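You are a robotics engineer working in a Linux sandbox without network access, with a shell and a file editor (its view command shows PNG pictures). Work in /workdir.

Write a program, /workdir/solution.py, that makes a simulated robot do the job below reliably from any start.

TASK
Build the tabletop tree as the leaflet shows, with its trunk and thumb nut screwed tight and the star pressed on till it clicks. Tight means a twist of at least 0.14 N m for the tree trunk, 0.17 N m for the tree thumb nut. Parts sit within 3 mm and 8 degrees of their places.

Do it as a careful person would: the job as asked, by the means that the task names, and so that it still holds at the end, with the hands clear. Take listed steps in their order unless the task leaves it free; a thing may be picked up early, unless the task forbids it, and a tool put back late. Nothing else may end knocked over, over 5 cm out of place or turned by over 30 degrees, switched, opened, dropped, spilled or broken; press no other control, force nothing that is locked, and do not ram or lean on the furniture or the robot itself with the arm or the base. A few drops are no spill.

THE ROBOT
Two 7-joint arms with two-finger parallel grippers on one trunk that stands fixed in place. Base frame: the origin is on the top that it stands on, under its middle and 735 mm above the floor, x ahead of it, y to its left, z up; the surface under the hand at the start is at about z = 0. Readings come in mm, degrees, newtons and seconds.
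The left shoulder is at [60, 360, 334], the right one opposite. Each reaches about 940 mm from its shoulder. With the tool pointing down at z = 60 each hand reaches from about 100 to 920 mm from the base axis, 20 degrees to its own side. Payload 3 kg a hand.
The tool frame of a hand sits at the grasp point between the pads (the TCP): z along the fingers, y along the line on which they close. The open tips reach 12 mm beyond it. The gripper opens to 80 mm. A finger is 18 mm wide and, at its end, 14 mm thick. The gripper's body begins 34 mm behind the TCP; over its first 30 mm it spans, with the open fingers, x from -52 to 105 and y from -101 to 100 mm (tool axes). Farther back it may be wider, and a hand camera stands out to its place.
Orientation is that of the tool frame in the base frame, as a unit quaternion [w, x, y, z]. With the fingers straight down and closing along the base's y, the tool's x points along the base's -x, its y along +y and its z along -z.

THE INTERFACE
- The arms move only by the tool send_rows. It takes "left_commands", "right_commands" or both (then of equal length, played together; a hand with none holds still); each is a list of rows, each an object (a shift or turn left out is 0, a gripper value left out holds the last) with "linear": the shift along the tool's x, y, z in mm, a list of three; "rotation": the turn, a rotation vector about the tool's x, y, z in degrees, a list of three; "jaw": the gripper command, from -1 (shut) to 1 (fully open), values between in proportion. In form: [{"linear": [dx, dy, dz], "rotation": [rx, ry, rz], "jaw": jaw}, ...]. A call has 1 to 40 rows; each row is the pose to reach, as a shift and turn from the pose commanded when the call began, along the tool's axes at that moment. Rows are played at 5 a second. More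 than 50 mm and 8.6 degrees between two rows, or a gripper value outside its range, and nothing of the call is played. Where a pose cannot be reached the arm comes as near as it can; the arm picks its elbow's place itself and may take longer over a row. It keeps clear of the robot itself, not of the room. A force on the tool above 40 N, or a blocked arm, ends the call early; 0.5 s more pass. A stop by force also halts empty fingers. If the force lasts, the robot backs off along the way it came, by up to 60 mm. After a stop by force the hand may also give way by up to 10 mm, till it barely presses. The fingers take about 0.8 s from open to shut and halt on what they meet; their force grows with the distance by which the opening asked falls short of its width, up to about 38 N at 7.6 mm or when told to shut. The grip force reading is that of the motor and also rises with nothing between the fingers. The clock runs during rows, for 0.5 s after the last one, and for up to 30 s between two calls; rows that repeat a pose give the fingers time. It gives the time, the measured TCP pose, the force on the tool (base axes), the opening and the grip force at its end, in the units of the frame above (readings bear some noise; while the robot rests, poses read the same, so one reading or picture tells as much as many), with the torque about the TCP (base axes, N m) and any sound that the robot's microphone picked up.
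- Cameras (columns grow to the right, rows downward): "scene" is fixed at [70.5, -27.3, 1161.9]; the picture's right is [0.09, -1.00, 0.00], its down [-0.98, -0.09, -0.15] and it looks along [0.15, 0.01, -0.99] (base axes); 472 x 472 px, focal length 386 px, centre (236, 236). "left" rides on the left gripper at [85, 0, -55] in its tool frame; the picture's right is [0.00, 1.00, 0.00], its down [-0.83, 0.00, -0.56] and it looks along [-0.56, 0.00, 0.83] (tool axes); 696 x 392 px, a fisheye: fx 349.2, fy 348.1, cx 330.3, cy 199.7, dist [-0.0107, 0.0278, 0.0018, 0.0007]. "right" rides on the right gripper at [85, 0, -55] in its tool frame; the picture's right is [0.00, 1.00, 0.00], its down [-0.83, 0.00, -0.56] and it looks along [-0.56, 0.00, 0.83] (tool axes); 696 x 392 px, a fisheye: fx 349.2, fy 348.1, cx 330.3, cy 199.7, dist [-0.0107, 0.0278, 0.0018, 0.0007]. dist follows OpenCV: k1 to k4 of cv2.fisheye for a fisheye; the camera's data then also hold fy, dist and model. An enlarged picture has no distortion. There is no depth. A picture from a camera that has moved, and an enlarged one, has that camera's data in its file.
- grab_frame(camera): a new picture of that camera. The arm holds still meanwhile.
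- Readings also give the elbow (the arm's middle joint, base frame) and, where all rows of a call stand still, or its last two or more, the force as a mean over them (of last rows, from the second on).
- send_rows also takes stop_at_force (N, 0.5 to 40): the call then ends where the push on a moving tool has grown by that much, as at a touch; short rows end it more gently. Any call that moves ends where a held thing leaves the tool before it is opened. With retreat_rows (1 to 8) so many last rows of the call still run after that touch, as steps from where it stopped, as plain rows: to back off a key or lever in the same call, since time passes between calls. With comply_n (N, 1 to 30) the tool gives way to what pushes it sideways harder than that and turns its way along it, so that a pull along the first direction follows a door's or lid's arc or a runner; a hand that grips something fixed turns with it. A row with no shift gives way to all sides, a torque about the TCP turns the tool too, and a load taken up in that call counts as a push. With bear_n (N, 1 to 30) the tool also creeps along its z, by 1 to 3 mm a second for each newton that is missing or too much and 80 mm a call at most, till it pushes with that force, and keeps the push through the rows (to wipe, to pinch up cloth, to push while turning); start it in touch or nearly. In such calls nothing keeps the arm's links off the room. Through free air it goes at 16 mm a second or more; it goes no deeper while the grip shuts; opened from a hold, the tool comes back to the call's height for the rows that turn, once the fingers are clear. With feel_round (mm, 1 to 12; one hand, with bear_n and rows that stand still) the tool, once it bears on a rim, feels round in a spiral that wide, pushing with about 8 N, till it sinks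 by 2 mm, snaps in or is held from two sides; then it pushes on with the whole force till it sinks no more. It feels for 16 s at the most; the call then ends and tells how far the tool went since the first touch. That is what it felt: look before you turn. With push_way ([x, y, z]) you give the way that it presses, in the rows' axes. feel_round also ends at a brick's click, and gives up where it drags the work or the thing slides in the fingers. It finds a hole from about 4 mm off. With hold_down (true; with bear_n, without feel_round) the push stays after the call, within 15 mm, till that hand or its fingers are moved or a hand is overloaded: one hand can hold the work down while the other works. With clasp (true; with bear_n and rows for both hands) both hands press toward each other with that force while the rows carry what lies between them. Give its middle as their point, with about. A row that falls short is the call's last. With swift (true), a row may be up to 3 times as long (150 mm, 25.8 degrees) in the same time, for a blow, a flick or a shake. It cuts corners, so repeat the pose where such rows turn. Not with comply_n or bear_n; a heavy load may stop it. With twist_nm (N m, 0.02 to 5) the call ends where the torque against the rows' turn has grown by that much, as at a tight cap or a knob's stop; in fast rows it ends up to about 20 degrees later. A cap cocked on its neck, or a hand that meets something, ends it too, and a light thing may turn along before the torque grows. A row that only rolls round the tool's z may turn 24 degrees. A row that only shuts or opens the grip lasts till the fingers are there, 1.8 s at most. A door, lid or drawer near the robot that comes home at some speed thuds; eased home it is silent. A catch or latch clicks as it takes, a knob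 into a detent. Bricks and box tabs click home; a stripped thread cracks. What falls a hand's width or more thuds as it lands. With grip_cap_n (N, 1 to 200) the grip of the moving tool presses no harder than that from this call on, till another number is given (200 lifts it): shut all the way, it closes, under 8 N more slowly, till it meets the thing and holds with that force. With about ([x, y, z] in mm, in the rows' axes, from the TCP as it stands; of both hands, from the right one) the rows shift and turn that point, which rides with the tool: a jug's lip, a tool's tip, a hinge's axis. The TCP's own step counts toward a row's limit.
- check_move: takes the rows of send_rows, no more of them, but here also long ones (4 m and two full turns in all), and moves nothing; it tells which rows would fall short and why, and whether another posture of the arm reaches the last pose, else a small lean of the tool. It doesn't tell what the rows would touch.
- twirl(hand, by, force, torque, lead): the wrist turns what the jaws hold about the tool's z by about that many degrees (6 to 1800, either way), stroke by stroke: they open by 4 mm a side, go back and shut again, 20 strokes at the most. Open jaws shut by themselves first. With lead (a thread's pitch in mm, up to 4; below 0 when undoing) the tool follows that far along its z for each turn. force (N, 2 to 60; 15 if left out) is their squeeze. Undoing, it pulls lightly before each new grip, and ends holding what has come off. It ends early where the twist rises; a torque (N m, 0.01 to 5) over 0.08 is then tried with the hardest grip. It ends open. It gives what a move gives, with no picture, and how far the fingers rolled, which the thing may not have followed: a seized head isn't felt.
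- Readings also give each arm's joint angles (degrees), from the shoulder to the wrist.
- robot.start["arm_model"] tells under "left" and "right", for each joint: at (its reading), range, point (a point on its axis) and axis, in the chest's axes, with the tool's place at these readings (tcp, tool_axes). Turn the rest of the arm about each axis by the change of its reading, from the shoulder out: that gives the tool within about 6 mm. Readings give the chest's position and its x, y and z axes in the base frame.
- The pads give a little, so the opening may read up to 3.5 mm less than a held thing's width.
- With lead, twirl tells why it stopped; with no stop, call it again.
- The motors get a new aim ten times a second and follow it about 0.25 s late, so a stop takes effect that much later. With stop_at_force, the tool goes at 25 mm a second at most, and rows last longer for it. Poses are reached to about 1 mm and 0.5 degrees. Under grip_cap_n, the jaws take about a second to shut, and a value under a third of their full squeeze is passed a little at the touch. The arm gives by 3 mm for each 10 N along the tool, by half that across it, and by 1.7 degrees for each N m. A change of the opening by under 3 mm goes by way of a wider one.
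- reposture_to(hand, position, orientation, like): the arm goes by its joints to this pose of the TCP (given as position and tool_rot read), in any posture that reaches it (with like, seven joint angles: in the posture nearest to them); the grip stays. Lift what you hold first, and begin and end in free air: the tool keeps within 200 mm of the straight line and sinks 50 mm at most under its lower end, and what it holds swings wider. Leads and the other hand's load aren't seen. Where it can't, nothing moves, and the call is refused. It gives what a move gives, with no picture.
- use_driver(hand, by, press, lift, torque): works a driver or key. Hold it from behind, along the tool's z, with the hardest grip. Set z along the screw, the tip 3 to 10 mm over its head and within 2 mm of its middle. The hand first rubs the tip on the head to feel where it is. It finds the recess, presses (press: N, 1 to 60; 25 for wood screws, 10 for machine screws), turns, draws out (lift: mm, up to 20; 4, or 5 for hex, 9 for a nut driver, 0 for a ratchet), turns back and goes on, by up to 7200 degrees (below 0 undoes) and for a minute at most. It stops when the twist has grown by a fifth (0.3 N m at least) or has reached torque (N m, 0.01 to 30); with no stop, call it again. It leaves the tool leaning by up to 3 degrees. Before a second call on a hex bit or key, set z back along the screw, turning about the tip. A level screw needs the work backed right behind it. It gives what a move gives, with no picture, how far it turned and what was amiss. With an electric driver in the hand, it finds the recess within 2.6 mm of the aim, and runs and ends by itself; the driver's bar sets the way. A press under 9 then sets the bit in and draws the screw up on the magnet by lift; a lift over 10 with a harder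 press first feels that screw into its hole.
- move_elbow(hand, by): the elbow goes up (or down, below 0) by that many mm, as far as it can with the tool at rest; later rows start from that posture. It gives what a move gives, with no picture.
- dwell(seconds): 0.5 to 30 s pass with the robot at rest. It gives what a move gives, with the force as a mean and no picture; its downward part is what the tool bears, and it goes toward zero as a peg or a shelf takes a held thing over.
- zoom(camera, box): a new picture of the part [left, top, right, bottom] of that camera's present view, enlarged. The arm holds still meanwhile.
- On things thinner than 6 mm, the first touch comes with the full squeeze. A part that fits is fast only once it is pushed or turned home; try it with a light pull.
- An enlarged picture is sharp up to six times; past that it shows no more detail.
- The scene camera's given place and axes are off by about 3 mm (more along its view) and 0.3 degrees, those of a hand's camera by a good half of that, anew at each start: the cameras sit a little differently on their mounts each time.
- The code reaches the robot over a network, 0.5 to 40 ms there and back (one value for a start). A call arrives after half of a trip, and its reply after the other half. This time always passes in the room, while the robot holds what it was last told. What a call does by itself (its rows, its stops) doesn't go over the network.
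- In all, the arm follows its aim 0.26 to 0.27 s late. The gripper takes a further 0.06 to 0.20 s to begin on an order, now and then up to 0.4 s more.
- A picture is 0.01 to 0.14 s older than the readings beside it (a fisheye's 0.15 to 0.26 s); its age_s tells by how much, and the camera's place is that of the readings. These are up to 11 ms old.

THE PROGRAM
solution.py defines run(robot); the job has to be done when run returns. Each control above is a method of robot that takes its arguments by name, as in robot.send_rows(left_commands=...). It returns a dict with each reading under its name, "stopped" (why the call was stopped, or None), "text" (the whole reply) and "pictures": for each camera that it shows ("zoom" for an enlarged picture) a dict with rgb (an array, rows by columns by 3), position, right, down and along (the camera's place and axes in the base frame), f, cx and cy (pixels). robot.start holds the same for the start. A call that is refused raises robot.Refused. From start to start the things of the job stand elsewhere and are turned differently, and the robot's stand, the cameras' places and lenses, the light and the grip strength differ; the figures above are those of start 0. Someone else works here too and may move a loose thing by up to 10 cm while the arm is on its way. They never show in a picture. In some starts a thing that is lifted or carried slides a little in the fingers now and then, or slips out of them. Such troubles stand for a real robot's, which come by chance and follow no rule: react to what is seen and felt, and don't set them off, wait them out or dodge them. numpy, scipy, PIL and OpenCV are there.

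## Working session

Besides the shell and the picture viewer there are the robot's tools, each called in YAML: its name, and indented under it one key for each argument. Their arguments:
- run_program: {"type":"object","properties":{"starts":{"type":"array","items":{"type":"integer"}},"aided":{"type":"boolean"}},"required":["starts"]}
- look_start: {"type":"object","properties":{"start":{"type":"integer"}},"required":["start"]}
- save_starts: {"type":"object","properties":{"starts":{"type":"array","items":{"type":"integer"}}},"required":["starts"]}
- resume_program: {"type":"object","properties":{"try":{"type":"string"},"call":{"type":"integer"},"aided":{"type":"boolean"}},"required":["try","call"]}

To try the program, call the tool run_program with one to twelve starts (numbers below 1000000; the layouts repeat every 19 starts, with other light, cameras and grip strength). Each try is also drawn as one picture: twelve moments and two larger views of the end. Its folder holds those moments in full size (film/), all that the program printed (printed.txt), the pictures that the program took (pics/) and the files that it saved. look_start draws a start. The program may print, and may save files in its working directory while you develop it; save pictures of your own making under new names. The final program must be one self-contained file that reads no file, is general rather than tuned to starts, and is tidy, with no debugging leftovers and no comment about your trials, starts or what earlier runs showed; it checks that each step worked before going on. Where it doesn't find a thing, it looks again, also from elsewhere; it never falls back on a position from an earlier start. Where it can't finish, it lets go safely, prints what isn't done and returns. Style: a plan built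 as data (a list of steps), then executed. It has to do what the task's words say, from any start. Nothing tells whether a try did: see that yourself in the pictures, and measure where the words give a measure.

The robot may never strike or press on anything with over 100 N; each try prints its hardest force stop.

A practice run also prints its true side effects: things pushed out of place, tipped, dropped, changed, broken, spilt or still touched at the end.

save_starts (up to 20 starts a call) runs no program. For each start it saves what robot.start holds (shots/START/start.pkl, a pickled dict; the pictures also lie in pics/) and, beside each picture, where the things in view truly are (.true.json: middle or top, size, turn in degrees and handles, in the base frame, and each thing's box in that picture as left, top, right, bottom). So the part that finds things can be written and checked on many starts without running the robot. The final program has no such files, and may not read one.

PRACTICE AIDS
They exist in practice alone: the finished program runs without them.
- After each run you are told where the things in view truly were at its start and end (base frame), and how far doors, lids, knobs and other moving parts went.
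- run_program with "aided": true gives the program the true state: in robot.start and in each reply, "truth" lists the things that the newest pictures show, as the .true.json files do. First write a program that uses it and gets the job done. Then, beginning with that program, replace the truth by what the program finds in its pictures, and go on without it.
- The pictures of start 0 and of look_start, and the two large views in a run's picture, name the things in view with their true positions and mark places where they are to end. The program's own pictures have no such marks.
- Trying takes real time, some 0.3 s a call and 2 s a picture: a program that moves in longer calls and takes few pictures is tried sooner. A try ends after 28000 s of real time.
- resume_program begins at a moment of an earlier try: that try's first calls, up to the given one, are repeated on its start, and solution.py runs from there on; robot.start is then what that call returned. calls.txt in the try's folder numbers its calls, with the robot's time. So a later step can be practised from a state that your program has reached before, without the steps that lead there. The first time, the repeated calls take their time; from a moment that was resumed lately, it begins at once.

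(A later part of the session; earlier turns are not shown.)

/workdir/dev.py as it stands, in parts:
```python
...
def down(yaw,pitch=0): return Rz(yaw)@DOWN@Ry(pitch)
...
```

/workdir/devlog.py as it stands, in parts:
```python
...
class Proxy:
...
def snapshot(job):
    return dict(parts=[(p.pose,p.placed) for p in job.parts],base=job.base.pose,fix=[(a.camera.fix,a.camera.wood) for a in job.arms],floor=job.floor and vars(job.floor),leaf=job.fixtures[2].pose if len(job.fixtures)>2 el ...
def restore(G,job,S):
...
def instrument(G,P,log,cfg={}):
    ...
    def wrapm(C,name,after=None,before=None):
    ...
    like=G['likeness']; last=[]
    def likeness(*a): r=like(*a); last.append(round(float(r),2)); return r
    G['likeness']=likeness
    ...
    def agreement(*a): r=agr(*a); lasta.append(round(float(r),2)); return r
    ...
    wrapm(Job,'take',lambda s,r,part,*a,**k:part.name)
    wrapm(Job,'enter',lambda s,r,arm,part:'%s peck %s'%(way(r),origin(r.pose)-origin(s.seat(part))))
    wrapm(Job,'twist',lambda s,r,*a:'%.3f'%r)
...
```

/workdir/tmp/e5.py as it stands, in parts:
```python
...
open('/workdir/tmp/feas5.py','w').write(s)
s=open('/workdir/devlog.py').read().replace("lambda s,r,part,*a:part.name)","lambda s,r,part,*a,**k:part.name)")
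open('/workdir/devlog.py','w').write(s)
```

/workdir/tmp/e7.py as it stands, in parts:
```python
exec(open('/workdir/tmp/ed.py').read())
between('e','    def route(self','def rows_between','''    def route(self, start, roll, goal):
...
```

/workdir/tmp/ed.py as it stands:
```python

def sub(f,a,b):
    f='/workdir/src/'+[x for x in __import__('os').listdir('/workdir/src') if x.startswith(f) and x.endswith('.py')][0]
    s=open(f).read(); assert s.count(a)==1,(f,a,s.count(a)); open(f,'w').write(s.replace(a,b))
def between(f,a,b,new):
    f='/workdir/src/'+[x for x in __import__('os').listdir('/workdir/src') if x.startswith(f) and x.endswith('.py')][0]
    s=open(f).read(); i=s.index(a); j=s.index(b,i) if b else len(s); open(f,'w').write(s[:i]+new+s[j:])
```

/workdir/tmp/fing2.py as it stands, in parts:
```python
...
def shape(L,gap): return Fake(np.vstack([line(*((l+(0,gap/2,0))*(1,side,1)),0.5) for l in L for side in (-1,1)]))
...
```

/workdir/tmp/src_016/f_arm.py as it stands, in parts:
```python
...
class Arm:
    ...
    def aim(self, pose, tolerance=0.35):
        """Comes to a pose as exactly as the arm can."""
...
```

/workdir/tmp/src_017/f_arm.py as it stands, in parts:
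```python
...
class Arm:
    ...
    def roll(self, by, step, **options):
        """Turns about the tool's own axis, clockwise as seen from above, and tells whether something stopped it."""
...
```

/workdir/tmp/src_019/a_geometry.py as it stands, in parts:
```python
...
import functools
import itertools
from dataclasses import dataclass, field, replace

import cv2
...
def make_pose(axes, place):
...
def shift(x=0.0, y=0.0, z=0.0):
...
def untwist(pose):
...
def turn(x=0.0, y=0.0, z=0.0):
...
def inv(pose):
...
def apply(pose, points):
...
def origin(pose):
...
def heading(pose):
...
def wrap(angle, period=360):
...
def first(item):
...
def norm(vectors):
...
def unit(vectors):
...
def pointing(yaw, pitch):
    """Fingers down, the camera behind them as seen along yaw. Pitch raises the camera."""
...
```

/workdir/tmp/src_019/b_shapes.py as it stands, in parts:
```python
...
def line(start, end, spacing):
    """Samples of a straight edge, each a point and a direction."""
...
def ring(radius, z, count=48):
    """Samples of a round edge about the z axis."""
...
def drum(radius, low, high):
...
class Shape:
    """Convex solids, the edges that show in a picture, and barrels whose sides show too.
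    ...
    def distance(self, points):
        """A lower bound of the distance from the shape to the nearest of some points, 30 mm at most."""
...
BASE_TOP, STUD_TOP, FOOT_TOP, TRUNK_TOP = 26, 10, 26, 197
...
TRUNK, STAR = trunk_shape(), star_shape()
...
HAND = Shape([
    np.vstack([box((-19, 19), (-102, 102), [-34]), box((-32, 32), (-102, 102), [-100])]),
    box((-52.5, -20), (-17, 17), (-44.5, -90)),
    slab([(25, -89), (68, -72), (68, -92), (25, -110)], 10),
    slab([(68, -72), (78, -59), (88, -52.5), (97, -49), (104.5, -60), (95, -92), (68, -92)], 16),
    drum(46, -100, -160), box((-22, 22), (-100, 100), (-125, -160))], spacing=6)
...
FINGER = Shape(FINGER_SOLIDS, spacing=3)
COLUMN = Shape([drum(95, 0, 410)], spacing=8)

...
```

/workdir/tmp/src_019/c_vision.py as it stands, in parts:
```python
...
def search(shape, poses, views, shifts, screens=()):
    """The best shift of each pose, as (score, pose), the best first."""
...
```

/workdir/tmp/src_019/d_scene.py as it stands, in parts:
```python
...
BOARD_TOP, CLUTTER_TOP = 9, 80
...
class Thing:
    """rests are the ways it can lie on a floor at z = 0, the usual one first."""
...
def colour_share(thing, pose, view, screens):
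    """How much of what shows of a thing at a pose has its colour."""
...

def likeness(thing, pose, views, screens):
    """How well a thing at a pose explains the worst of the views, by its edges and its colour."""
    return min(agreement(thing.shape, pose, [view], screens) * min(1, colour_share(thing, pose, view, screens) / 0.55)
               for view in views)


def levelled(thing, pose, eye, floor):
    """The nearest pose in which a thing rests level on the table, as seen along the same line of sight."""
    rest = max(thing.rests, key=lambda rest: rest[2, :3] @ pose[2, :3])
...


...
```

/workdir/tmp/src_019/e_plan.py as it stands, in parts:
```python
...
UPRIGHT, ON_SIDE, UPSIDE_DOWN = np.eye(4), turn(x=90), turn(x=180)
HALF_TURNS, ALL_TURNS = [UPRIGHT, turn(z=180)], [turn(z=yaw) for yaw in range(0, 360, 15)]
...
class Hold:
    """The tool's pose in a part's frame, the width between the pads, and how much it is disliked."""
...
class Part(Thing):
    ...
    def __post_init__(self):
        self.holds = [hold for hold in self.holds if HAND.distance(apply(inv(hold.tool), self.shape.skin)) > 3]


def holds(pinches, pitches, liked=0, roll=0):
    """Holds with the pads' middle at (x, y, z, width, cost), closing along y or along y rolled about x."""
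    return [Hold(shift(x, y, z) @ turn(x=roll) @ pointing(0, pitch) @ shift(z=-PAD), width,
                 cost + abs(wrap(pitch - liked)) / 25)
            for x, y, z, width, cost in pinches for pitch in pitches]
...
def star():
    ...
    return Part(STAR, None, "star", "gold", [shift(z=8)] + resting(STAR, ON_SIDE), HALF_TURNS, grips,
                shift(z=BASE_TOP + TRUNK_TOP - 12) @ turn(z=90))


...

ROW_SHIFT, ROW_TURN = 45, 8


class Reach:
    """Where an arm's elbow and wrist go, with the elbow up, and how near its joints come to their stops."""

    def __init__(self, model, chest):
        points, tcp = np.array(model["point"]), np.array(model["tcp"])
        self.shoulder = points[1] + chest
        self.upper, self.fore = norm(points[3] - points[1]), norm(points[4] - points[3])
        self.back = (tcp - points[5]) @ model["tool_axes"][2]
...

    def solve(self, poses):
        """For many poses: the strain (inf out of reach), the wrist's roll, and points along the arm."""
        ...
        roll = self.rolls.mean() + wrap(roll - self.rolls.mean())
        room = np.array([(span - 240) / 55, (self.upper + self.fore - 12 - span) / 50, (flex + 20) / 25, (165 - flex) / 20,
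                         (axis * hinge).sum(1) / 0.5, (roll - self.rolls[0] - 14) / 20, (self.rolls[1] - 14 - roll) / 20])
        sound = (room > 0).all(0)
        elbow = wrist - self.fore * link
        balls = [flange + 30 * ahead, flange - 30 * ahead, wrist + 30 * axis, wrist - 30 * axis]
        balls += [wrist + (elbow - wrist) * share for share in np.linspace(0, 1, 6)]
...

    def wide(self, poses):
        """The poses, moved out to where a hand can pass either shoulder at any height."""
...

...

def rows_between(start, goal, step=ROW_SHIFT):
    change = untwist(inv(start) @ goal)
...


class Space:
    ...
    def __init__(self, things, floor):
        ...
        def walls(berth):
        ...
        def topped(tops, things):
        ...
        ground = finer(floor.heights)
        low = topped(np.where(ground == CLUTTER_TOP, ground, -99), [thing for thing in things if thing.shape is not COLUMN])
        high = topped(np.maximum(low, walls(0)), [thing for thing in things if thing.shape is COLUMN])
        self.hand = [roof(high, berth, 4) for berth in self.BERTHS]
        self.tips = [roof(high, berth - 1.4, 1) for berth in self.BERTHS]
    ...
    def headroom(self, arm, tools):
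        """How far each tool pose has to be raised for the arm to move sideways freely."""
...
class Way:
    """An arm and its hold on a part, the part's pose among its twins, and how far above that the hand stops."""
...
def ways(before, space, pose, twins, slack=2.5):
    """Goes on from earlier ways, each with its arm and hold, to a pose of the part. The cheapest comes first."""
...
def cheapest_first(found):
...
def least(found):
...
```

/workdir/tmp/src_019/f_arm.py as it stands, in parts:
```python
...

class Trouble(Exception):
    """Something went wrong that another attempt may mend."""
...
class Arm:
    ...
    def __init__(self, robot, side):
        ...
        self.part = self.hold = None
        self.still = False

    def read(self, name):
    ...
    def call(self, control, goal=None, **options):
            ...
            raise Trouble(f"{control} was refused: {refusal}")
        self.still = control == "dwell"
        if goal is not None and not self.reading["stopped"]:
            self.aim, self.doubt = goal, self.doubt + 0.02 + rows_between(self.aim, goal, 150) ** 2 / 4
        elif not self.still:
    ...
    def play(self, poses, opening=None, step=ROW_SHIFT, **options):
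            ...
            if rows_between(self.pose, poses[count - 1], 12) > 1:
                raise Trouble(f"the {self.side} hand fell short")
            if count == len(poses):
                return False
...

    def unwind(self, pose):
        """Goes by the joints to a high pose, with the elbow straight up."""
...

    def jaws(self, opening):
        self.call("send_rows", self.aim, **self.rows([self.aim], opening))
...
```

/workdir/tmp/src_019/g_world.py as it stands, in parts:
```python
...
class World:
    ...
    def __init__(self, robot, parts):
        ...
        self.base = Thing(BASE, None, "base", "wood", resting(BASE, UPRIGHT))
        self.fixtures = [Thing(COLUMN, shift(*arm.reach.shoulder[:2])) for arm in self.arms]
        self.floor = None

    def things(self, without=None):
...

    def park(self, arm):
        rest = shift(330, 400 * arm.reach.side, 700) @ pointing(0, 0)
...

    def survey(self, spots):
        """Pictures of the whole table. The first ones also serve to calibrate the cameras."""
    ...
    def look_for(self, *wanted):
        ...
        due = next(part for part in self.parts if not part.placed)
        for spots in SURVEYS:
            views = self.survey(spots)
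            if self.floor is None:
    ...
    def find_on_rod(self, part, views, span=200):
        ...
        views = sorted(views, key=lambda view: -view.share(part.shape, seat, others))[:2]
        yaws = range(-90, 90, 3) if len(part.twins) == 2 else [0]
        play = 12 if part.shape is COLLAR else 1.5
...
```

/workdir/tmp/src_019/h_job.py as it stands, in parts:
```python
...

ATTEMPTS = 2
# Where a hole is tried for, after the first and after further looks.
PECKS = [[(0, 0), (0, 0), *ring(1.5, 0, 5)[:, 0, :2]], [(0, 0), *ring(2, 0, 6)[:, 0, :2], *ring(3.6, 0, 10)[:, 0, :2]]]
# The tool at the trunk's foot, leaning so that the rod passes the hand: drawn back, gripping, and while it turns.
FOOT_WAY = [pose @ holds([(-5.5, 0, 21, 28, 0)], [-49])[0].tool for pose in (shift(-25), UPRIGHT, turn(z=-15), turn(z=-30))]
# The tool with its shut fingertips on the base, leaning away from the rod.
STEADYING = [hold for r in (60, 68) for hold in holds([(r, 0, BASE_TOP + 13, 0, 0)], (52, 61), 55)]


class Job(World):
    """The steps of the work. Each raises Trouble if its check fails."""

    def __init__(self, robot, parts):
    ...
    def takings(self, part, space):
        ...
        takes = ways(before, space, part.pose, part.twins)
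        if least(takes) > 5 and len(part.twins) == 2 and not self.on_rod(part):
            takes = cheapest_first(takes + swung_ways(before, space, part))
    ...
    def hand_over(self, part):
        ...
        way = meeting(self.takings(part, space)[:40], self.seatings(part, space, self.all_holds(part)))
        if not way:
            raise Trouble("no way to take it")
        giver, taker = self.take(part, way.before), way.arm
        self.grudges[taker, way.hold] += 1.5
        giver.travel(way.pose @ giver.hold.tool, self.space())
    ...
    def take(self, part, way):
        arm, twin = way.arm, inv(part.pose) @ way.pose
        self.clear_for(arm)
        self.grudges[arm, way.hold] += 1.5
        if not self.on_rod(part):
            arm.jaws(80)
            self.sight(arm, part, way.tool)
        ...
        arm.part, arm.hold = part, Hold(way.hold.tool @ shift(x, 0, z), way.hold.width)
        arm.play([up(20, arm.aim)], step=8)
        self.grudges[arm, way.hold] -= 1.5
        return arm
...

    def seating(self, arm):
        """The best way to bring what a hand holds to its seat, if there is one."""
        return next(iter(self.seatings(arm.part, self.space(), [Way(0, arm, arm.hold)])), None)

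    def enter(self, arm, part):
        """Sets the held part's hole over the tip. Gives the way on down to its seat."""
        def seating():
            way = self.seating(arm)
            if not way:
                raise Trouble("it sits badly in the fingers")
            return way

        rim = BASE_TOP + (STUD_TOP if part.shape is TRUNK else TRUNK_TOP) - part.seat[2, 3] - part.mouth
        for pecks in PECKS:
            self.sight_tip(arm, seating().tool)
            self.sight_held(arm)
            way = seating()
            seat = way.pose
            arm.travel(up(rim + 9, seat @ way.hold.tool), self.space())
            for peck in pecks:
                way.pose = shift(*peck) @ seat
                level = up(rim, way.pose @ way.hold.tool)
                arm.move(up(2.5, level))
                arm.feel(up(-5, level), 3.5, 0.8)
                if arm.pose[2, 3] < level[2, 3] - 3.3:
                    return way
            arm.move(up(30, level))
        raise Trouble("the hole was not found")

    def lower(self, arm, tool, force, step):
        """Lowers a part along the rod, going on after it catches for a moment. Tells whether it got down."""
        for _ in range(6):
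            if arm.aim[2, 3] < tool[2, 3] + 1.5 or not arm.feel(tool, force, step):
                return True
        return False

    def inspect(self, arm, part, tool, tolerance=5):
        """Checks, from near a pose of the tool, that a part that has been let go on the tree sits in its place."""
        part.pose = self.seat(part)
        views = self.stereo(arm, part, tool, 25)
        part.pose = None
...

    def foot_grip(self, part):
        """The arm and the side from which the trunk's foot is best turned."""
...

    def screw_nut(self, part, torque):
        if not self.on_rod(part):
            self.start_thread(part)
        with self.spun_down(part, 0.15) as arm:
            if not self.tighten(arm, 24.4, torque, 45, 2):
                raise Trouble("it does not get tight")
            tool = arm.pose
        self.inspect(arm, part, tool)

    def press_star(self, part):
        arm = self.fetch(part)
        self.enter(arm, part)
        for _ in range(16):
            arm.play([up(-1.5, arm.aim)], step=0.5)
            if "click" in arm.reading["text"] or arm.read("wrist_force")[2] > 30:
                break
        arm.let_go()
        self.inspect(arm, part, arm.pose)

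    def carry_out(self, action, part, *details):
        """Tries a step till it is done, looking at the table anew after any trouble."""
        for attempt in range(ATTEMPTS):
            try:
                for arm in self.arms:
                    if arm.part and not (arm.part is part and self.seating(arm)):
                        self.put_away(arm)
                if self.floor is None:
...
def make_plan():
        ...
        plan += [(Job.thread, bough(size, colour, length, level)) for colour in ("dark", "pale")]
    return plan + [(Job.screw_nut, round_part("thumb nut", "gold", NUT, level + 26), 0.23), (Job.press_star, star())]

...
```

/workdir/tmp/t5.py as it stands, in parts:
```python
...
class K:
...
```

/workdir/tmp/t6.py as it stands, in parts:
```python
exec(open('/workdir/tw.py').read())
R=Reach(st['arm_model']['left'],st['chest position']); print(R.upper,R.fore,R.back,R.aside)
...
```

```bash
cd /workdir; cat > tmp/e20.py <<'E'
exec(open('/workdir/tmp/ed.py').read())
sub('b','COLUMN = Shape([drum(95, 0, 410)], spacing=8)','COLUMN, MAST = Shape([drum(95, 0, 410)], spacing=8), Shape([drum(35, 0, 900)], spacing=8)')
sub('e','shift(z=BASE_TOP + TRUNK_TOP - 12) @ turn(z=90))','shift(z=BASE_TOP + TRUNK_TOP - 10) @ turn(z=90))')
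sub('e','''ROW_SHIFT, ROW_TURN = 45, 8

''','''ROW_SHIFT, ROW_TURN = 45, 8


class Trouble(Exception):
    """Something went wrong that another attempt may mend."""

''')
sub('e','''        points, tcp = np.array(model["point"]), np.array(model["tcp"])
        self.shoulder = points[1] + chest
''','''        points, tcp = np.add(model["point"], chest), np.add(model["tcp"], chest)
        self.joints = list(zip(points, np.array(model["axis"]), model["at"]))
        self.tool, self.shoulder = make_pose(np.transpose(model["tool_axes"]), tcp), points[1]
''')
sub('e','''        room = np.array([(span - 240) / 55, (self.upper + self.fore - 12 - span) / 50, (flex + 20) / 25, (165 - flex) / 20,
                         (axis * hinge).sum(1) / 0.5, (roll - self.rolls[0] - 14) / 20, (self.rolls[1] - 14 - roll) / 20])
''','''        room = np.array([(span - 240) / 55, (self.upper + self.fore - 12 - span) / 50,
                         (flex + 20) / 25, (165 - flex) / 20, (axis * hinge).sum(1) / 0.5,
                         (roll - self.rolls[0] - 14) / 20, (self.rolls[1] - 14 - roll) / 20,
                         (norm(flange[:, :2] - self.shoulder[:2] * (1, -1)) - 200) / 30])
''')
between('e','    def wide(self, poses):','def rows_between','''    def forward(self, angles):
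        """The tool's pose at these joint angles, and a point and the axis of each joint."""
        pose, points, axes = np.eye(4), [], []
        for (point, axis, rest), angle in zip(self.joints, angles):
            points.append(apply(pose, point))
            axes.append(pose[:3, :3] @ axis)
            pose = pose @ shift(*point) @ turn(*axis * (angle - rest)) @ shift(*-point)
        return pose @ self.tool, np.array(points), np.array(axes)

    def posture(self, pose):
        """Joint angles for a pose. The elbow is up, and tucked in where it would stand out behind the shoulder."""
        _, rolls, balls = self.solve(pose[None])
        x, y, _ = balls[0, 4] - self.shoulder
        inward = -self.side * np.degrees(np.arctan2(y, x))
        tuck = max(inward, 0) * np.clip((400 - np.hypot(x, y)) / 200, 0, 0.7)
        angles = np.array([inward - tuck, 0, tuck, 120, 0, 60, rolls[0] * self.side])
        for _ in range(40):
            tool, points, axes = self.forward(angles)
            miss = np.r_[(origin(pose) - origin(tool)) / 4, untwist(pose @ inv(tool))[3:]]
            if norm(miss) < 0.1:
                return angles
            slopes = np.hstack([np.cross(np.radians(axes), origin(tool) - points) / 4, axes])
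            slopes[2] = 0
            step = slopes @ np.linalg.solve(slopes.T @ slopes + 1e-3 * np.eye(6), miss)
            angles += step / max(1, abs(step).max() / 15)
        raise Trouble("the place is out of reach")

    def handy(self, pose):
        """The pose, moved sideways to where the hand can rise freely: neither near a shoulder nor far out."""
        if pose[2, 3] > 380:
            return pose
        for back, berth in ((0, 250), (self.back, 335)):
            point = apply(pose, (0, 0, -back))[:2]
            home, away = self.shoulder[:2] - point, point - abs(self.shoulder[:2]) * (1, np.sign(point[1]))
            way = unit(unit(away) + 0.8 * unit(home))
            pose = shift(*way * (np.sqrt((away @ way) ** 2 + max(0, berth ** 2 - away @ away)) - away @ way)) @ pose
        return shift(*unit(home) * max(0, norm(home) - 690)) @ pose


''')
sub('e','''        low = topped(np.where(ground == CLUTTER_TOP, ground, -99), [thing for thing in things if thing.shape is not COLUMN])
        high = topped(np.maximum(low, walls(0)), [thing for thing in things if thing.shape is COLUMN])
''','''        robot = [thing for thing in things if thing.shape in (COLUMN, MAST)]
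        low = topped(np.where(ground == CLUTTER_TOP, ground, -99), [thing for thing in things if thing not in robot])
        high = topped(np.maximum(low, walls(0)), robot)
''')
between('f','class Trouble(Exception):','def up(','')
sub('f','''                raise Trouble(f"the {self.side} hand fell short")
''','''                self.aim = self.pose
                raise Trouble(f"the {self.side} hand fell short")
''')
between('f','    def unwind(self, pose):','    def jaws(','''    def glide(self, *corners, opening=None):
        """Moves on straight lines, and pauses at each corner so as not to cut it."""
        corners = [b for a, b in zip([self.aim, *corners], corners) if rows_between(a, b) > 0.02]
        if corners or opening is not None:
            self.move(*np.repeat(corners or [self.aim], 2, 0)[:-1], opening=opening)

    def swing(self, goal):
        """Goes by the joints, in stages over which the tool keeps near a straight line."""
        start, end = self.read("joint angles"), self.reach.posture(goal)
        for angles in np.linspace(start, end, int(abs(end - start)[:6].max() / 55) + 2)[1:]:
            pose = self.reach.forward(angles)[0]
            if self.call("reposture_to", hand=self.side, position=origin(pose).tolist(), like=angles.tolist(),
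                         orientation=np.roll(Rotation.from_matrix(pose[:3, :3]).as_quat(), 1).tolist()):
                raise Trouble(f"the {self.side} arm was stopped: {self.reading['stopped']}")

    def free_glide(self, start, goal, space):
        """The start and the goal, raised so that the straight way between them is free."""
        way = np.array([start, *straight(start, goal)])
        lifts = space.headroom(self, way) if space and rows_between(start, goal) > 0.01 else 0
        level = np.where(lifts > 1, way[:, 2, 3] + lifts, 0).max()
        return [up(max(0, level - end[2, 3]), end) for end in (start, goal)]

    def free_swing(self, start, goal, space):
        """The start and the goal, raised so that the way by the joints between them is free."""
        ends = [start, goal]
        while space:
            a, b = (self.reach.posture(end) for end in ends)
            way = [self.reach.forward(angles)[0] for angles in np.linspace(a, b, 8 + int(abs(b - a).max() / 4))]
            lifts = space.headroom(self, np.array(way))
            if lifts.max() < 2:
                break
            nearer = int(2 * lifts.argmax() >= len(way))
            ends[nearer] = up(lifts.max() + 6, ends[nearer])
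        return ends

    def travel(self, goal, space=None, opening=None):
        """Goes up, over what stands in the way, and down to the goal. Long ways go by the joints."""
        if rows_between(self.aim, goal) < 3:
            return self.glide(*self.free_glide(self.aim, goal, space), goal, opening=opening)
        leaving = self.free_glide(self.aim, self.reach.handy(self.aim), space)
        coming = self.free_glide(self.reach.handy(goal), goal, space)
        start, end = self.free_swing(leaving[1], coming[0], space)
        self.glide(*leaving, start)
        self.swing(end)
        self.glide(*coming, goal, opening=opening)

''')
sub('g','''        self.fixtures = [Thing(COLUMN, shift(*arm.reach.shoulder[:2])) for arm in self.arms]
''','''        self.fixtures = [Thing(MAST, UPRIGHT), *(Thing(COLUMN, shift(*arm.reach.shoulder[:2])) for arm in self.arms)]
''')
between('g','    def park(self, arm):','    def survey(','''    def other(self, arm):
        return self.arms[arm is self.arms[0]]

    def park(self, arm):
        rest = shift(330, 370 * arm.reach.side, 700) @ pointing(0, 0)
        if rows_between(arm.pose, rest) > 1:
            arm.travel(rest, self.space())

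    def clear_for(self, arm):
        self.park(self.other(arm))

''')
E
python3 tmp/e20.py; sed -i 's/leaf=job.fixtures\[2\].pose if len(job.fixtures)>2/leaf=job.fixtures[3].pose if len(job.fixtures)>3/' devlog.py
cat > tmp/t7.py <<'E'
exec(open('/workdir/tw.py').read())
seen=set()
for n in range(19):
    J=world(n); key=tuple(np.round(origin(J.base.pose)[:2],-1))
    if key in seen: continue
    seen.add(key); print('layout',n,key)
    for part in (J.parts[0],J.parts[13]):
        for p in J.parts[:J.parts.index(part)]: p.pose=J.seat(p)
        sp=J.space(J.base); sp2=J.space(part)
        for arm in J.arms:
            helper=J.other(arm)
            g=ways([Way(0,arm,part.holds[0])],sp2,J.seat(part),ALL_TURNS)
            if not g: print('  no grip',arm.side); continue
            T=g[0].tool; mine=np.vstack([arm.reach.solve(T[None])[2][0],apply(T,[(0,0,-z) for z in (40,80,120,160)])])
            H=[Hold(turn(z=yaw)@h.tool,0,h.cost) for yaw in range(0,360,5) for h in STEADYING]
            W=ways([Way(h.cost,helper,h) for h in H],sp,shift(*origin(J.base.pose)),[UPRIGHT],1)
            out=[]
            for w in W:
                b=helper.reach.solve(w.tool[None])[2][0]; b=np.vstack([b,np.linspace(b[-1],helper.reach.shoulder,5),np.linspace(b[4],b[-6+5],11)])
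                d=norm(b[:,None]-mine).min(); o=origin(w.hold.tool)
                out.append((w.cost+max(0,(215-d)/25)**2,w.cost,d,np.degrees(np.arctan2(o[1],o[0]))))
            out.sort()
            print('  ',part.name[:5],'twirler',arm.side,'%.1f'%g[0].cost,'helper',np.round(out[0],1) if out else None)
E
python3 tmp/t7.py
```

```text
layout 0 (np.float64(370.0), np.float64(-160.0))
   trunk twirler left 0.0 helper [ 17.    1.9 117.8 135. ]
   trunk twirler right 0.0 helper [  1.1   1.  206.6  45. ]
   thumb twirler left 4.2 helper [  2.2   0.9 185.7 -50. ]
   thumb twirler right 4.2 helper [  1.1   1.  207.4  45. ]
layout 1 (np.float64(370.0), np.float64(-60.0))
   trunk twirler left 0.0 helper [  4.8   2.4 176.  165. ]
   trunk twirler right 0.0 helper [  1.    0.9 210.6  50. ]
   thumb twirler left 4.2 helper [  0.9   0.9 209.  -50. ]
   thumb twirler right 4.2 helper [  0.9   0.9 211.2  50. ]
layout 2 (np.float64(420.0), np.float64(40.0))
   trunk twirler left 0.0 helper [  1.1   0.6 197.  160. ]
   trunk twirler right 0.0 helper [  0.7   0.6 209.4  70. ]
   thumb twirler left 4.2 helper [  0.9   0.9 211.7 -50. ]
   thumb twirler right 4.2 helper [  0.9   0.9 209.9  50. ]
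layout 3 (np.float64(420.0), np.float64(-110.0))
   trunk twirler left 0.0 helper [  2.3   2.2 208.3 -90. ]
   trunk twirler right 0.0 helper [   0.8    0.7  206.2 -165. ]
   thumb twirler left 4.2 helper [  1.3   0.9 199.1 -50. ]
   thumb twirler right 4.2 helper [  0.9   0.9 214.2  50. ]
layout 5 (np.float64(370.0), np.float64(40.0))
   trunk twirler left 0.0 helper [  1.4   1.  200.5 170. ]
   trunk twirler right 0.0 helper [  0.9   0.9 208.6  50. ]
   thumb twirler left 4.2 helper [  0.9   0.9 210.7 -50. ]
   thumb twirler right 4.2 helper [  0.9   0.9 209.3  50. ]
layout 8 (np.float64(420.0), np.float64(-10.0))
   trunk twirler left 0.0 helper [  1.8   0.8 189.9 160. ]
   trunk twirler right 0.0 helper [   1.5    0.7  192.7 -160. ]
   thumb twirler left 4.2 helper [  0.9   0.9 210.4 -50. ]
   thumb twirler right 4.2 helper [  0.9   0.9 210.9  50. ]
layout 11 (np.float64(420.0), np.float64(-60.0))
   trunk twirler left 0.0 helper [  2.8   1.2 183.  160. ]
   trunk twirler right 0.0 helper [  0.5   0.4 211.7  55. ]
   thumb twirler left 4.2 helper [  0.9   0.9 209.  -50. ]
   thumb twirler right 4.2 helper [  0.9   0.9 212.3  50. ]
layout 17 (np.float64(370.0), np.float64(-110.0))
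   trunk twirler left 0.0 helper [  2.7   2.6 207.9 -90. ]
   trunk twirler right 0.0 helper [   1.     1.   212.4 -175. ]
   thumb twirler left 4.2 helper [  1.3   0.9 198.8 -50. ]
   thumb twirler right 4.2 helper [  1.    1.  212.9  50. ]
```

```bash
cd /workdir; cat > tmp/e21.py <<'E'
exec(open('/workdir/tmp/ed.py').read())
between('d','def likeness(','def levelled(','''def likeness(thing, pose, views, screens):
    """How well a thing at a pose explains the views. Its colour counts for less where two views agree on its edges."""
    edges = min(agreement(thing.shape, pose, [view], screens) for view in views)
    colour = np.mean([colour_share(thing, pose, view, screens) for view in views])
    return edges * np.clip(colour / 0.55, 0.7 * (len(views) > 1), 1)


''')
sub('f','''        self.still = False
''','''        self.still = self.clicked = False
''')
sub('f','''        self.still = control == "dwell"
''','''        self.still = control == "dwell"
        self.clicked |= bool(re.search("heard.*(snap|click)", self.reading["text"]))
''')
sub('a','import itertools\n','import itertools\nimport re\n')
sub('g','''        self.floor = None
''','''        self.floor, self.surveys = None, itertools.cycle(SURVEYS)
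''')
sub('g','''        for spots in SURVEYS:
''','''        for spots in itertools.islice(self.surveys, len(SURVEYS)):
''')
sub('g','yaws = range(-90, 90, 3) if len(part.twins) == 2 else [0]','yaws = range(-60, 61, 3) if len(part.twins) == 2 else [0]')
between('h','ATTEMPTS = ','# The tool at the trunk','''ATTEMPTS = 3
# Where a hole is tried for, after the first and after the second look.
PECKS = [[(0, 0), (0, 0), *ring(1.5, 0, 5)[:, 0, :2]], [(0, 0), *ring(2, 0, 6)[:, 0, :2], *ring(3.6, 0, 10)[:, 0, :2]]]
# The sideways shifts that free a part which has caught on the rod.
WIGGLE = [(1.5, 0), (1.5, 0), (-1.5, 0), (-1.5, 0), (0, 0), (0, 1.5), (0, 1.5), (0, -1.5), (0, -1.5), (0, 0)]
THREAD_LENGTH, THREAD_PITCH = 27, 1
''')
between('h','STEADYING = ','\n\nclass Job','''STEADYING = [replace(hold, tool=turn(z=side * yaw) @ hold.tool) for side in (-1, 1) for yaw in range(40, 140, 5)
             for hold in holds([(radius, 0, BASE_TOP + 13, 0, 0) for radius in (60, 68)], (52, 61), 55)]
''')
sub('h','''        if not way:
            raise Trouble("no way to take it")
''','''        if not way:
            part.pose = None
            raise Trouble("no way to take it")
''')
sub('h','''        arm, twin = way.arm, inv(part.pose) @ way.pose
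        self.clear_for(arm)
        self.grudges[arm, way.hold] += 1.5
        if not self.on_rod(part):
''','''        """Grips a part, and lifts it unless it is on the rod."""
        arm, twin, loose = way.arm, inv(part.pose) @ way.pose, not self.on_rod(part)
        self.clear_for(arm)
        self.grudges[arm, way.hold] += 1.5
        if loose:
''')
sub('h','''        arm.play([up(20, arm.aim)], step=8)
''','''        if loose:
            arm.play([up(20, arm.aim)], step=8)
''')
sub('h','''        if least(takes) > 5 and len(part.twins) == 2 and not self.on_rod(part):''','''        if least(takes) > 5 and len(part.twins) == 2:''')
between('h','    def seating(self, arm):','    def foot_grip(','''    def seating(self, arm):
        """The best way to bring what a hand holds to its seat."""
        found = self.seatings(arm.part, self.space(), [Way(0, arm, arm.hold)])
        if not found:
            raise Trouble("it sits badly in the fingers")
        return found[0]

    def bring(self, part):
        """Fetches a part and finds the tip that it goes on. Gives the arm that holds it."""
        arm = self.fetch(part)
        self.sight_tip(arm, self.seating(arm).tool)
        return arm

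    def enter(self, arm):
        """Sets the held part's hole over the tip. Gives the way on down to its seat."""
        for pecks in PECKS:
            self.sight_held(arm)
            way = self.seating(arm)
            seat = way.pose
            arm.travel(up(arm.part.rim + 9, seat @ way.hold.tool), self.space())
            for peck in pecks:
                way.pose = shift(*peck) @ seat
                level = up(arm.part.rim, way.pose @ way.hold.tool)
                arm.move(up(2.5, level))
                arm.feel(up(-5, level), 3.5, 0.8)
                if arm.pose[2, 3] < level[2, 3] - 3.3:
                    return way
            arm.move(up(40, level))
        raise Trouble("the hole was not found")

    def regrip(self, part):
        """Takes hold of a part that is on the rod, and turns it into line. Gives the way on down to its seat."""
        space, seat = self.space(part), self.seat(part)
        height, yaw = self.offset(part)
        part.pose = up(height, seat @ turn(z=yaw))
        found = [way for take in ways(self.all_holds(part), space, part.pose, part.twins)[:20]
                 for way in ways([take], space, seat, [inv(part.pose) @ take.pose], max(part.fall, 1))]
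        if not found:
            raise Trouble("no way to take hold of it on the rod")
        way = cheapest_first(found)[0]
        arm = self.take(part, way.before)
        way.hold = arm.hold
        with contextlib.suppress(Trouble):
            arm.play([up(height + 0.5, self.about_rod(angle) @ way.pose @ way.hold.tool)
                      for angle in np.linspace(yaw, 0, 2 + int(abs(yaw) / 3))])
        return way

    def offset(self, part):
        """How far a part on the rod is above its seat, and how far it is turned out of line."""
        miss = inv(self.seat(part)) @ part.pose
        return miss[2, 3], wrap(heading(miss), 180) * (len(part.twins) == 2)

    def inspect(self, part, way):
        """Looks at a part that has been let go on the rod, and tells whether it sits in its place."""
        arm, tool, part.pose = way.arm, way.tool, self.seat(part)
        views = self.stereo(arm, part, tool, 25)
        part.pose = None
        if not self.find_on_rod(part, views, 36):
            views = self.stereo(arm, self.parts[0], up(part.rim + 40, way.pose @ way.hold.tool), part.shape.radius)
            if not self.find_on_rod(part, views):
                raise Trouble("it is not on the tree")
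        height, yaw = self.offset(part)
        part.placed = abs(height) < 2.6 and abs(yaw) < 5
        if part.placed:
            part.pose = self.seat(part)
        return part.placed

    def lower(self, arm, tool, force, step):
        """Lowers a part along the rod, wiggling it where it catches. Tells whether it got down."""
        for _ in range(5):
            if arm.aim[2, 3] < tool[2, 3] + 0.5 or not arm.feel(tool, force, step) or arm.aim[2, 3] < tool[2, 3] + 2.5:
                return True
            arm.play([shift(x, y, -1.2) @ arm.aim for x, y in WIGGLE])
        return False

    def slide(self, part, way):
        """Takes a part slowly past the end of the rod's thread, quickly along the rod, and slowly to its seat."""
        stages = [(part.rim - THREAD_LENGTH - 5, 3, 1), (way.short + (17 if part.mouth else 4), 6, 4), (-1, 4, 1.2)]
        with contextlib.suppress(Trouble):
            for height, force, step in stages:
                height = max(height, way.short if way.short > 1 else -1)
                if not self.lower(way.arm, up(height, way.pose @ way.hold.tool), force, step):
                    break
        way.arm.let_go()

    def thread(self, part):
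        """Slides a part down the rod, and sets it right if it does not come to sit in its place."""
        if self.on_rod(part):
            way = self.any_seating(part)
        else:
            way = self.enter(self.bring(part))
            self.slide(part, way)
        for _ in range(3):
            if self.inspect(part, way):
                return
            way = self.regrip(part)
            self.slide(part, way)
        raise Trouble("it does not sit in its place")

    def any_seating(self, part):
        """A way for an empty hand to come to a part's seat, with the other arm parked."""
        found = self.seatings(part, self.space(part), self.all_holds(part))
        if not found:
            raise Trouble("its place is out of reach")
        self.clear_for(found[0].arm)
        return found[0]

    def pressing(self, helper):
        """The best way to press on the base with the arm well clear of a hand that works on the rod."""
        place = origin(self.base.pose)
        found = ways([Way(hold.cost + self.grudges[helper, hold], helper, hold) for hold in STEADYING],
                     self.space(self.base), shift(*place), [UPRIGHT], 1)
        if not found:
            raise Trouble("no room for both hands")
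        balls = helper.reach.solve(np.array([way.tool for way in found]))[2]
        gaps = norm(balls[:, :, None] - place - np.outer(range(240, 440, 40), (0, 0, 1))).min((1, 2))
        return found[np.argmin([way.cost for way in found] + ((215 - gaps).clip(0) / 25) ** 2)]

    @contextlib.contextmanager
    def steadied(self, arm):
        """The other hand presses on the base while this one works on the rod. This one leaves first."""
        helper = self.other(arm)
        press = self.pressing(helper)
        self.grudges[helper, press.hold] += 1
        try:
            self.park(arm)
            helper.travel(up(25, press.tool), self.space(), 0)
            if not helper.feel(up(-10, press.tool), 3, 2) or helper.pose[2, 3] > press.tool[2, 3] + 5:
                raise Trouble("the fingers did not find the base")
            helper.bear([helper.aim] * 8, 18)
            yield
        finally:
            for leaving in (arm, helper):
                with contextlib.suppress(Trouble):
                    leaving.move(up(50, leaving.pose))
                    self.park(leaving)

    @contextlib.contextmanager
    def spun_down(self, part):
        """Spins a part down its thread while the base is steadied. Gives the way that the spinning hand has come."""
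        if self.on_rod(part):
            way = self.any_seating(part)
            self.sight_tip(way.arm, way.tool)
            way.pose = shift(*origin(self.seat(part)) - origin(way.pose)) @ way.pose
        else:
            way = self.seating(self.bring(part))
        arm = way.arm
        with self.steadied(arm):
            arm.travel(up(part.rim + 60, way.tool), self.space(), None if arm.part else way.hold.opening)
            if arm.part:
                way = self.enter(arm)
                for _ in range(2):
                    arm.feel(up(-3, way.tool), 4, 1)
            elif arm.feel(up(self.offset(part)[0], way.tool), 3, 3):
                raise Trouble("the hand met something")
            turns = max(0, arm.pose[2, 3] - way.tool[2, 3]) / THREAD_PITCH + 1.2
            for angle in np.diff(np.linspace(0, 360 * turns, 2 + int(turns / 2.5))):
                stopped = arm.call("twirl", hand=arm.side, by=float(angle), force=20, lead=THREAD_PITCH)
                arm.part, part.pose = None, self.seat(part)
                if stopped:
                    break
            yield way

    def twist(self, arm):
        """The torque with which the hand tightens, about the rod."""
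        torques = []
        for _ in range(4):
            arm.call("dwell", seconds=0.5)
            lever = (origin(arm.pose) - origin(self.base.pose)) / 1000
            torques.append(arm.read("ft_torque")[2] + np.cross(lever, arm.read("wrist_force"))[2])
        return np.mean(torques)

    def tighten(self, arm, width, torque, stroke, push):
        """Grips and turns about the rod in ever smaller steps, pressing down. Tells whether the torque is reached."""
        try:
            arm.grip(width)
            rod = apply(inv(arm.pose), (*origin(self.base.pose)[:2], arm.pose[2, 3])) * (1, 0, 1)
            arm.bear([arm.aim] * 5, push)
            lacking = torque
            while lacking > 0 and stroke > 0:
                axis, step = shift(*apply(arm.aim, rod)), np.clip(lacking / 0.015, 1.5, 8)
                arm.bear([axis @ turn(z=-angle) @ inv(axis) @ arm.aim for angle in np.arange(1.5, step + 3, 1.5).clip(0, step)],
                         push, twist_nm=0.2)
                lacking, stroke = torque - self.twist(arm), stroke - step
        finally:
            arm.let_go(14)
        return lacking <= 0

    def screw_trunk(self, part, torque):
        """Spins the trunk on by its rod, then tightens it by its foot, which gives the fingers more purchase."""
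        with self.spun_down(part):
            pass
        for _ in range(5):
            arm, frame = self.foot_grip(part)
            self.clear_for(arm)
            arm.travel(up(60, frame @ FOOT_WAY[0]), self.space(), 50)
            if arm.feel(frame @ FOOT_WAY[0], 4, 4) or arm.feel(frame @ FOOT_WAY[1], 3, 2):
                arm.move(up(10, frame @ FOOT_WAY[0]))
                raise Trouble("the hand met something")
            arm.move(frame @ FOOT_WAY[1])
            try:
                part.placed = self.tighten(arm, 28, torque, 26, 8)
            finally:
                arm.move(up(3, arm.pose @ inv(FOOT_WAY[1]) @ FOOT_WAY[0]))
            if part.placed:
                return
        raise Trouble("it does not get tight")

''')
between('h','    def screw_nut(','    def carry_out(','''    def screw_nut(self, part, torque):
        with self.spun_down(part) as way:
            for _ in range(8):
                way.arm.glide(way.tool)
                if self.tighten(way.arm, way.hold.width, torque, 40, 2):
                    break
            else:
                raise Trouble("it does not get tight")
        if not self.inspect(part, way):
            raise Trouble("it does not sit in its place")

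    def press_star(self, part, force):
        """Presses the star on till it clicks, or till it bears the force at its seat."""
        way = self.regrip(part) if self.on_rod(part) else self.enter(self.bring(part))
        arm, home = way.arm, False
        arm.clicked = False
        with contextlib.suppress(Trouble):
            while not home and arm.aim[2, 3] > way.tool[2, 3] - 10:
                arm.play([up(-1, arm.aim)], step=0.5)
                home = arm.read("wrist_force")[2] > (force / 3 if arm.clicked else force)
        arm.let_go()
        part.placed = self.inspect(part, way) and home
        if not part.placed:
            raise Trouble("it has not clicked into its place")

''')
sub('h','''                    if arm.part and not (arm.part is part and self.seating(arm)):
''','''                    if arm.part and not (arm.part is part and self.seatings(part, self.space(), [Way(0, arm, arm.hold)])):
''')
sub('h','(Job.press_star, star())]','(Job.press_star, star(), 20)]')
sub('e','''        self.holds = [hold for hold in self.holds if HAND.distance(apply(inv(hold.tool), self.shape.skin)) > 3]
''','''        self.holds = [hold for hold in self.holds if HAND.distance(apply(inv(hold.tool), self.shape.skin)) > 3]

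    @property
    def rim(self):
        """How far above its seat it is when its hole meets the tip."""
        return BASE_TOP + (STUD_TOP if self.shape is TRUNK else TRUNK_TOP) - self.seat[2, 3] - self.mouth
''')
E
python3 tmp/e21.py; python3 - <<'E'
s=open('/workdir/devlog.py').read()
s=s.replace("wrapm(Job,'enter',lambda s,r,arm,part:'%s peck %s'%(way(r),origin(r.pose)-origin(s.seat(part))))","wrapm(Job,'enter',lambda s,r,arm:'%s peck %s'%(way(r),origin(r.pose)-origin(s.seat(arm.part))))\n    wrapm(Job,'pressing',lambda s,r,*a:way(r))\n    wrapm(Job,'regrip',lambda s,r,*a:way(r))\n    wrapm(Job,'lower',lambda s,r,arm,tool,*a:'%s left %.1f'%(r,arm.pose[2,3]-tool[2,3]))")
open('/workdir/devlog.py','w').write(s)
E
grep -h "heard" runs/0{18,19,20}*/log.txt runs/*/log.txt 2>/dev/null | tail -4 | cut -c1-260; ls runs | cut -c1-3 | uniq | tail -4; grep -h "twirl" runs/019_start2/log.txt | cut -c1-330
```

```text
 998   539   #263 send_ r n1  p[421.7, -6.1, 220.1] F[-0.8, 0.8, -0.4] Tz-0.01 gap23.4 q[144, 52, 28, -91] heard: thud
1272   687   #380 send_ r n1  p[466.8, 39.2, 208.3] F[0.0, -0.6, 0.2] Tz0.00 gap23.8 q[101, 10, 77, -143] heard: thud
 677   360   #169 send_ r n1  p[419.6, -170.4, 219.8] F[-0.2, 0.4, -0.1] Tz0.04 gap23.2 q[154, 40, 44, -94] heard: thud
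 799   370   #119 send_ l n3  p[423.7, -106.8, 256.1] F[-0.4, 2.6, 2.6] Tz0.01 gap11.4 q[114, 4, 54, -40] heard: snap
016
017
018
019
 212    99   #49 twirl r n0 by=200 force=20 lead=1 p[419.2, 42.2, 221.5] F[1.0, -1.1, -0.2] Tz0.00 gap12.0 q[128, -5, 46, -18] fingers rolled: 200.0 | strokes: 3
 421   193   #65 twirl l n0 by=1800 force=20 torqu=0.2 lead=1 p[419.6, 44.5, 222.9] F[0.0, 0.8, -0.1] Tz0.00 gap12.3 q[140, 1, 43, -190] fingers rolled: 1040.0 | strokes: 7
 610   261   #66 twirl l n0 by=1800 force=20 torqu=0.2 lead=1 p[418.8, 44.2, 221.7] F[-0.4, -0.1, -0.3] Tz0.00 gap12.2 q[140, 1, 43, -180] fingers rolled: 1070.0 | strokes: 7
 789   330   #67 twirl l n0 by=1800 force=20 torqu=0.2 lead=1 p[423.4, 44.1, 221.1] F[-0.3, 0.4, -0.1] Tz-0.01 gap12.3 q[139, 1, 42, -182] fingers rolled: 1080.0 | strokes: 7
 948   398   #68 twirl l n0 by=1800 force=20 torqu=0.2 lead=1 p[418.8, 44.6, 222.4] F[-0.3, -0.3, 0.9] Tz-0.01 gap12.3 q[140, 1, 43, -182] fingers rolled: 1080.0 | strokes: 7
1135   465   #69 twirl l n0 by=1800 force=20 torqu=0.2 lead=1 p[418.6, 44.3, 223.8] F[0.0, -0.1, 0.0] Tz-0.01 gap12.3 q[139, 1, 44, -182] fingers rolled: 1080.0 | strokes: 7
1289   535   #70 twirl l n0 by=1800 force=20 torqu=0.2 lead=1 p[416.9, 44.2, 226.9] F[-0.6, 0.2, 0.6] Tz-0.01 gap12.2 q[139, 1, 44, -183] fingers rolled: 1080.0 | strokes: 7
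1418   603   #71 twirl l n0 by=1800 force=20 torqu=0.2 lead=1 p[416.9, 43.9, 226.0] F[0.3, 0.7, 0.5] Tz-0.01 gap12.2 q[140, 2, 44, -183] fingers rolled: 1080.0 | strokes: 7
1543   670   #72 twirl l n0 by=1800 force=20 torqu=0.2 lead=1 p[415.5, 43.7, 226.7] F[1.7, 0.3, -0.4] Tz-0.01 gap12.2 q[139, 1, 44, -183] fingers rolled: 1080.0 | strokes: 7
1685   738   #73 twirl l n0 by=1800 force=20 torqu=0.2 lead=1 p[416.4, 44.7, 226.8] F[-0.9, -0.1, 0.1] Tz0.04 gap12.2 q[140, 1, 44, -183] fingers rolled: 1080.0 | strokes: 7
1866   806   #74 twirl l n0 by=1800 force=20 torqu=0.2 lead=1 p[417.3, 44.4, 226.2] F[0.3, -0.5, -0.2] Tz0.00 gap12.3 q[140, 1, 43, -183] fingers rolled: 1080.0 | strokes: 7
2012   874   #75 twirl l n0 by=1800 force=20 torqu=0.2 lead=1 p[417.7, 44.4, 226.6] F[-0.1, -0.2, -0.2] Tz-0.02 gap12.2 q[140, 1, 43, -183] fingers rolled: 1080.0 | strokes: 7
2166   944   #76 twirl l n0 by=1800 force=20 torqu=0.2 lead=1 p[416.8, 44.9, 226.5] F[1.2, 0.9, -0.2] Tz-0.02 gap12.2 q[140, 2, 43, -184] fingers rolled: 1080.0 | strokes: 7
2433  1077   #113 twirl r n0 by=1800 force=20 torqu=0.2 lead=1 p[415.1, 44.5, 217.7] F[0.3, -0.3, -0.3] Tz0.01 gap12.0 q[128, -2, 45, 101] fingers rolled: 1040.0 | strokes: 7
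2596  1145   #114 twirl r n0 by=1800 force=20 torqu=0.2 lead=1 p[413.3, 46.9, 219.0] F[-0.6, -0.5, -0.4] Tz0.02 gap12.0 q[128, -3, 45, 103] fingers rolled: 1080.0 | strokes: 7
2749  1214   #115 twirl r n0 by=1800 force=20 torqu=0.2 lead=1 p[418.8, 45.1, 220.7] F[0.1, 1.0, 1.1] Tz-0.01 gap12.0 q[127, -4, 46, 95] fingers rolled: 1070.0 | strokes: 7
2960  1282   #116 twirl r n0 by=1800 force=20 torqu=0.2 lead=1 p[417.3, 47.5, 222.7] F[0.7, -0.6, 0.0] Tz-0.02 gap11.9 q[126, -4, 47, 97] fingers rolled: 1080.0 | strokes: 7
3161  1351   #117 twirl r n0 by=1800 force=20 torqu=0.2 lead=1 p[414.0, 47.5, 224.4] F[-0.7, -0.2, 0.5] Tz0.00 gap12.0 q[127, -4, 47, 98] fingers rolled: 1080.0 | strokes: 7
3326  1419   #118 twirl r n0 by=1800 force=20 torqu=0.2 lead=1 p[412.5, 48.8, 225.7] F[-0.3, 0.8, 0.6] Tz0.03 gap12.0 q[127, -3, 47, 98] fingers rolled: 1080.0 | strokes: 7
3477  1487   #119 twirl r n0 by=1800 force=20 torqu=0.2 lead=1 p[410.7, 48.7, 227.8] F[0.1, 0.2, -0.5] Tz0.01 gap11.9 q[128, -3, 46, 100] fingers rolled: 1080.0 | strokes: 7
3580  1521   #120 twirl r n0 by=1800 force=20 torqu=0.2 lead=1 p[411.1, 48.6, 228.6] F[-0.4, 0.3, 0.2] Tz-0.03 gap11.6 q[127, -3, 47, 81] fingers rolled: 150.0 | strokes: 5 | stopped: it turns too hard, or the strokes slip, at about 0.14 N m
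```

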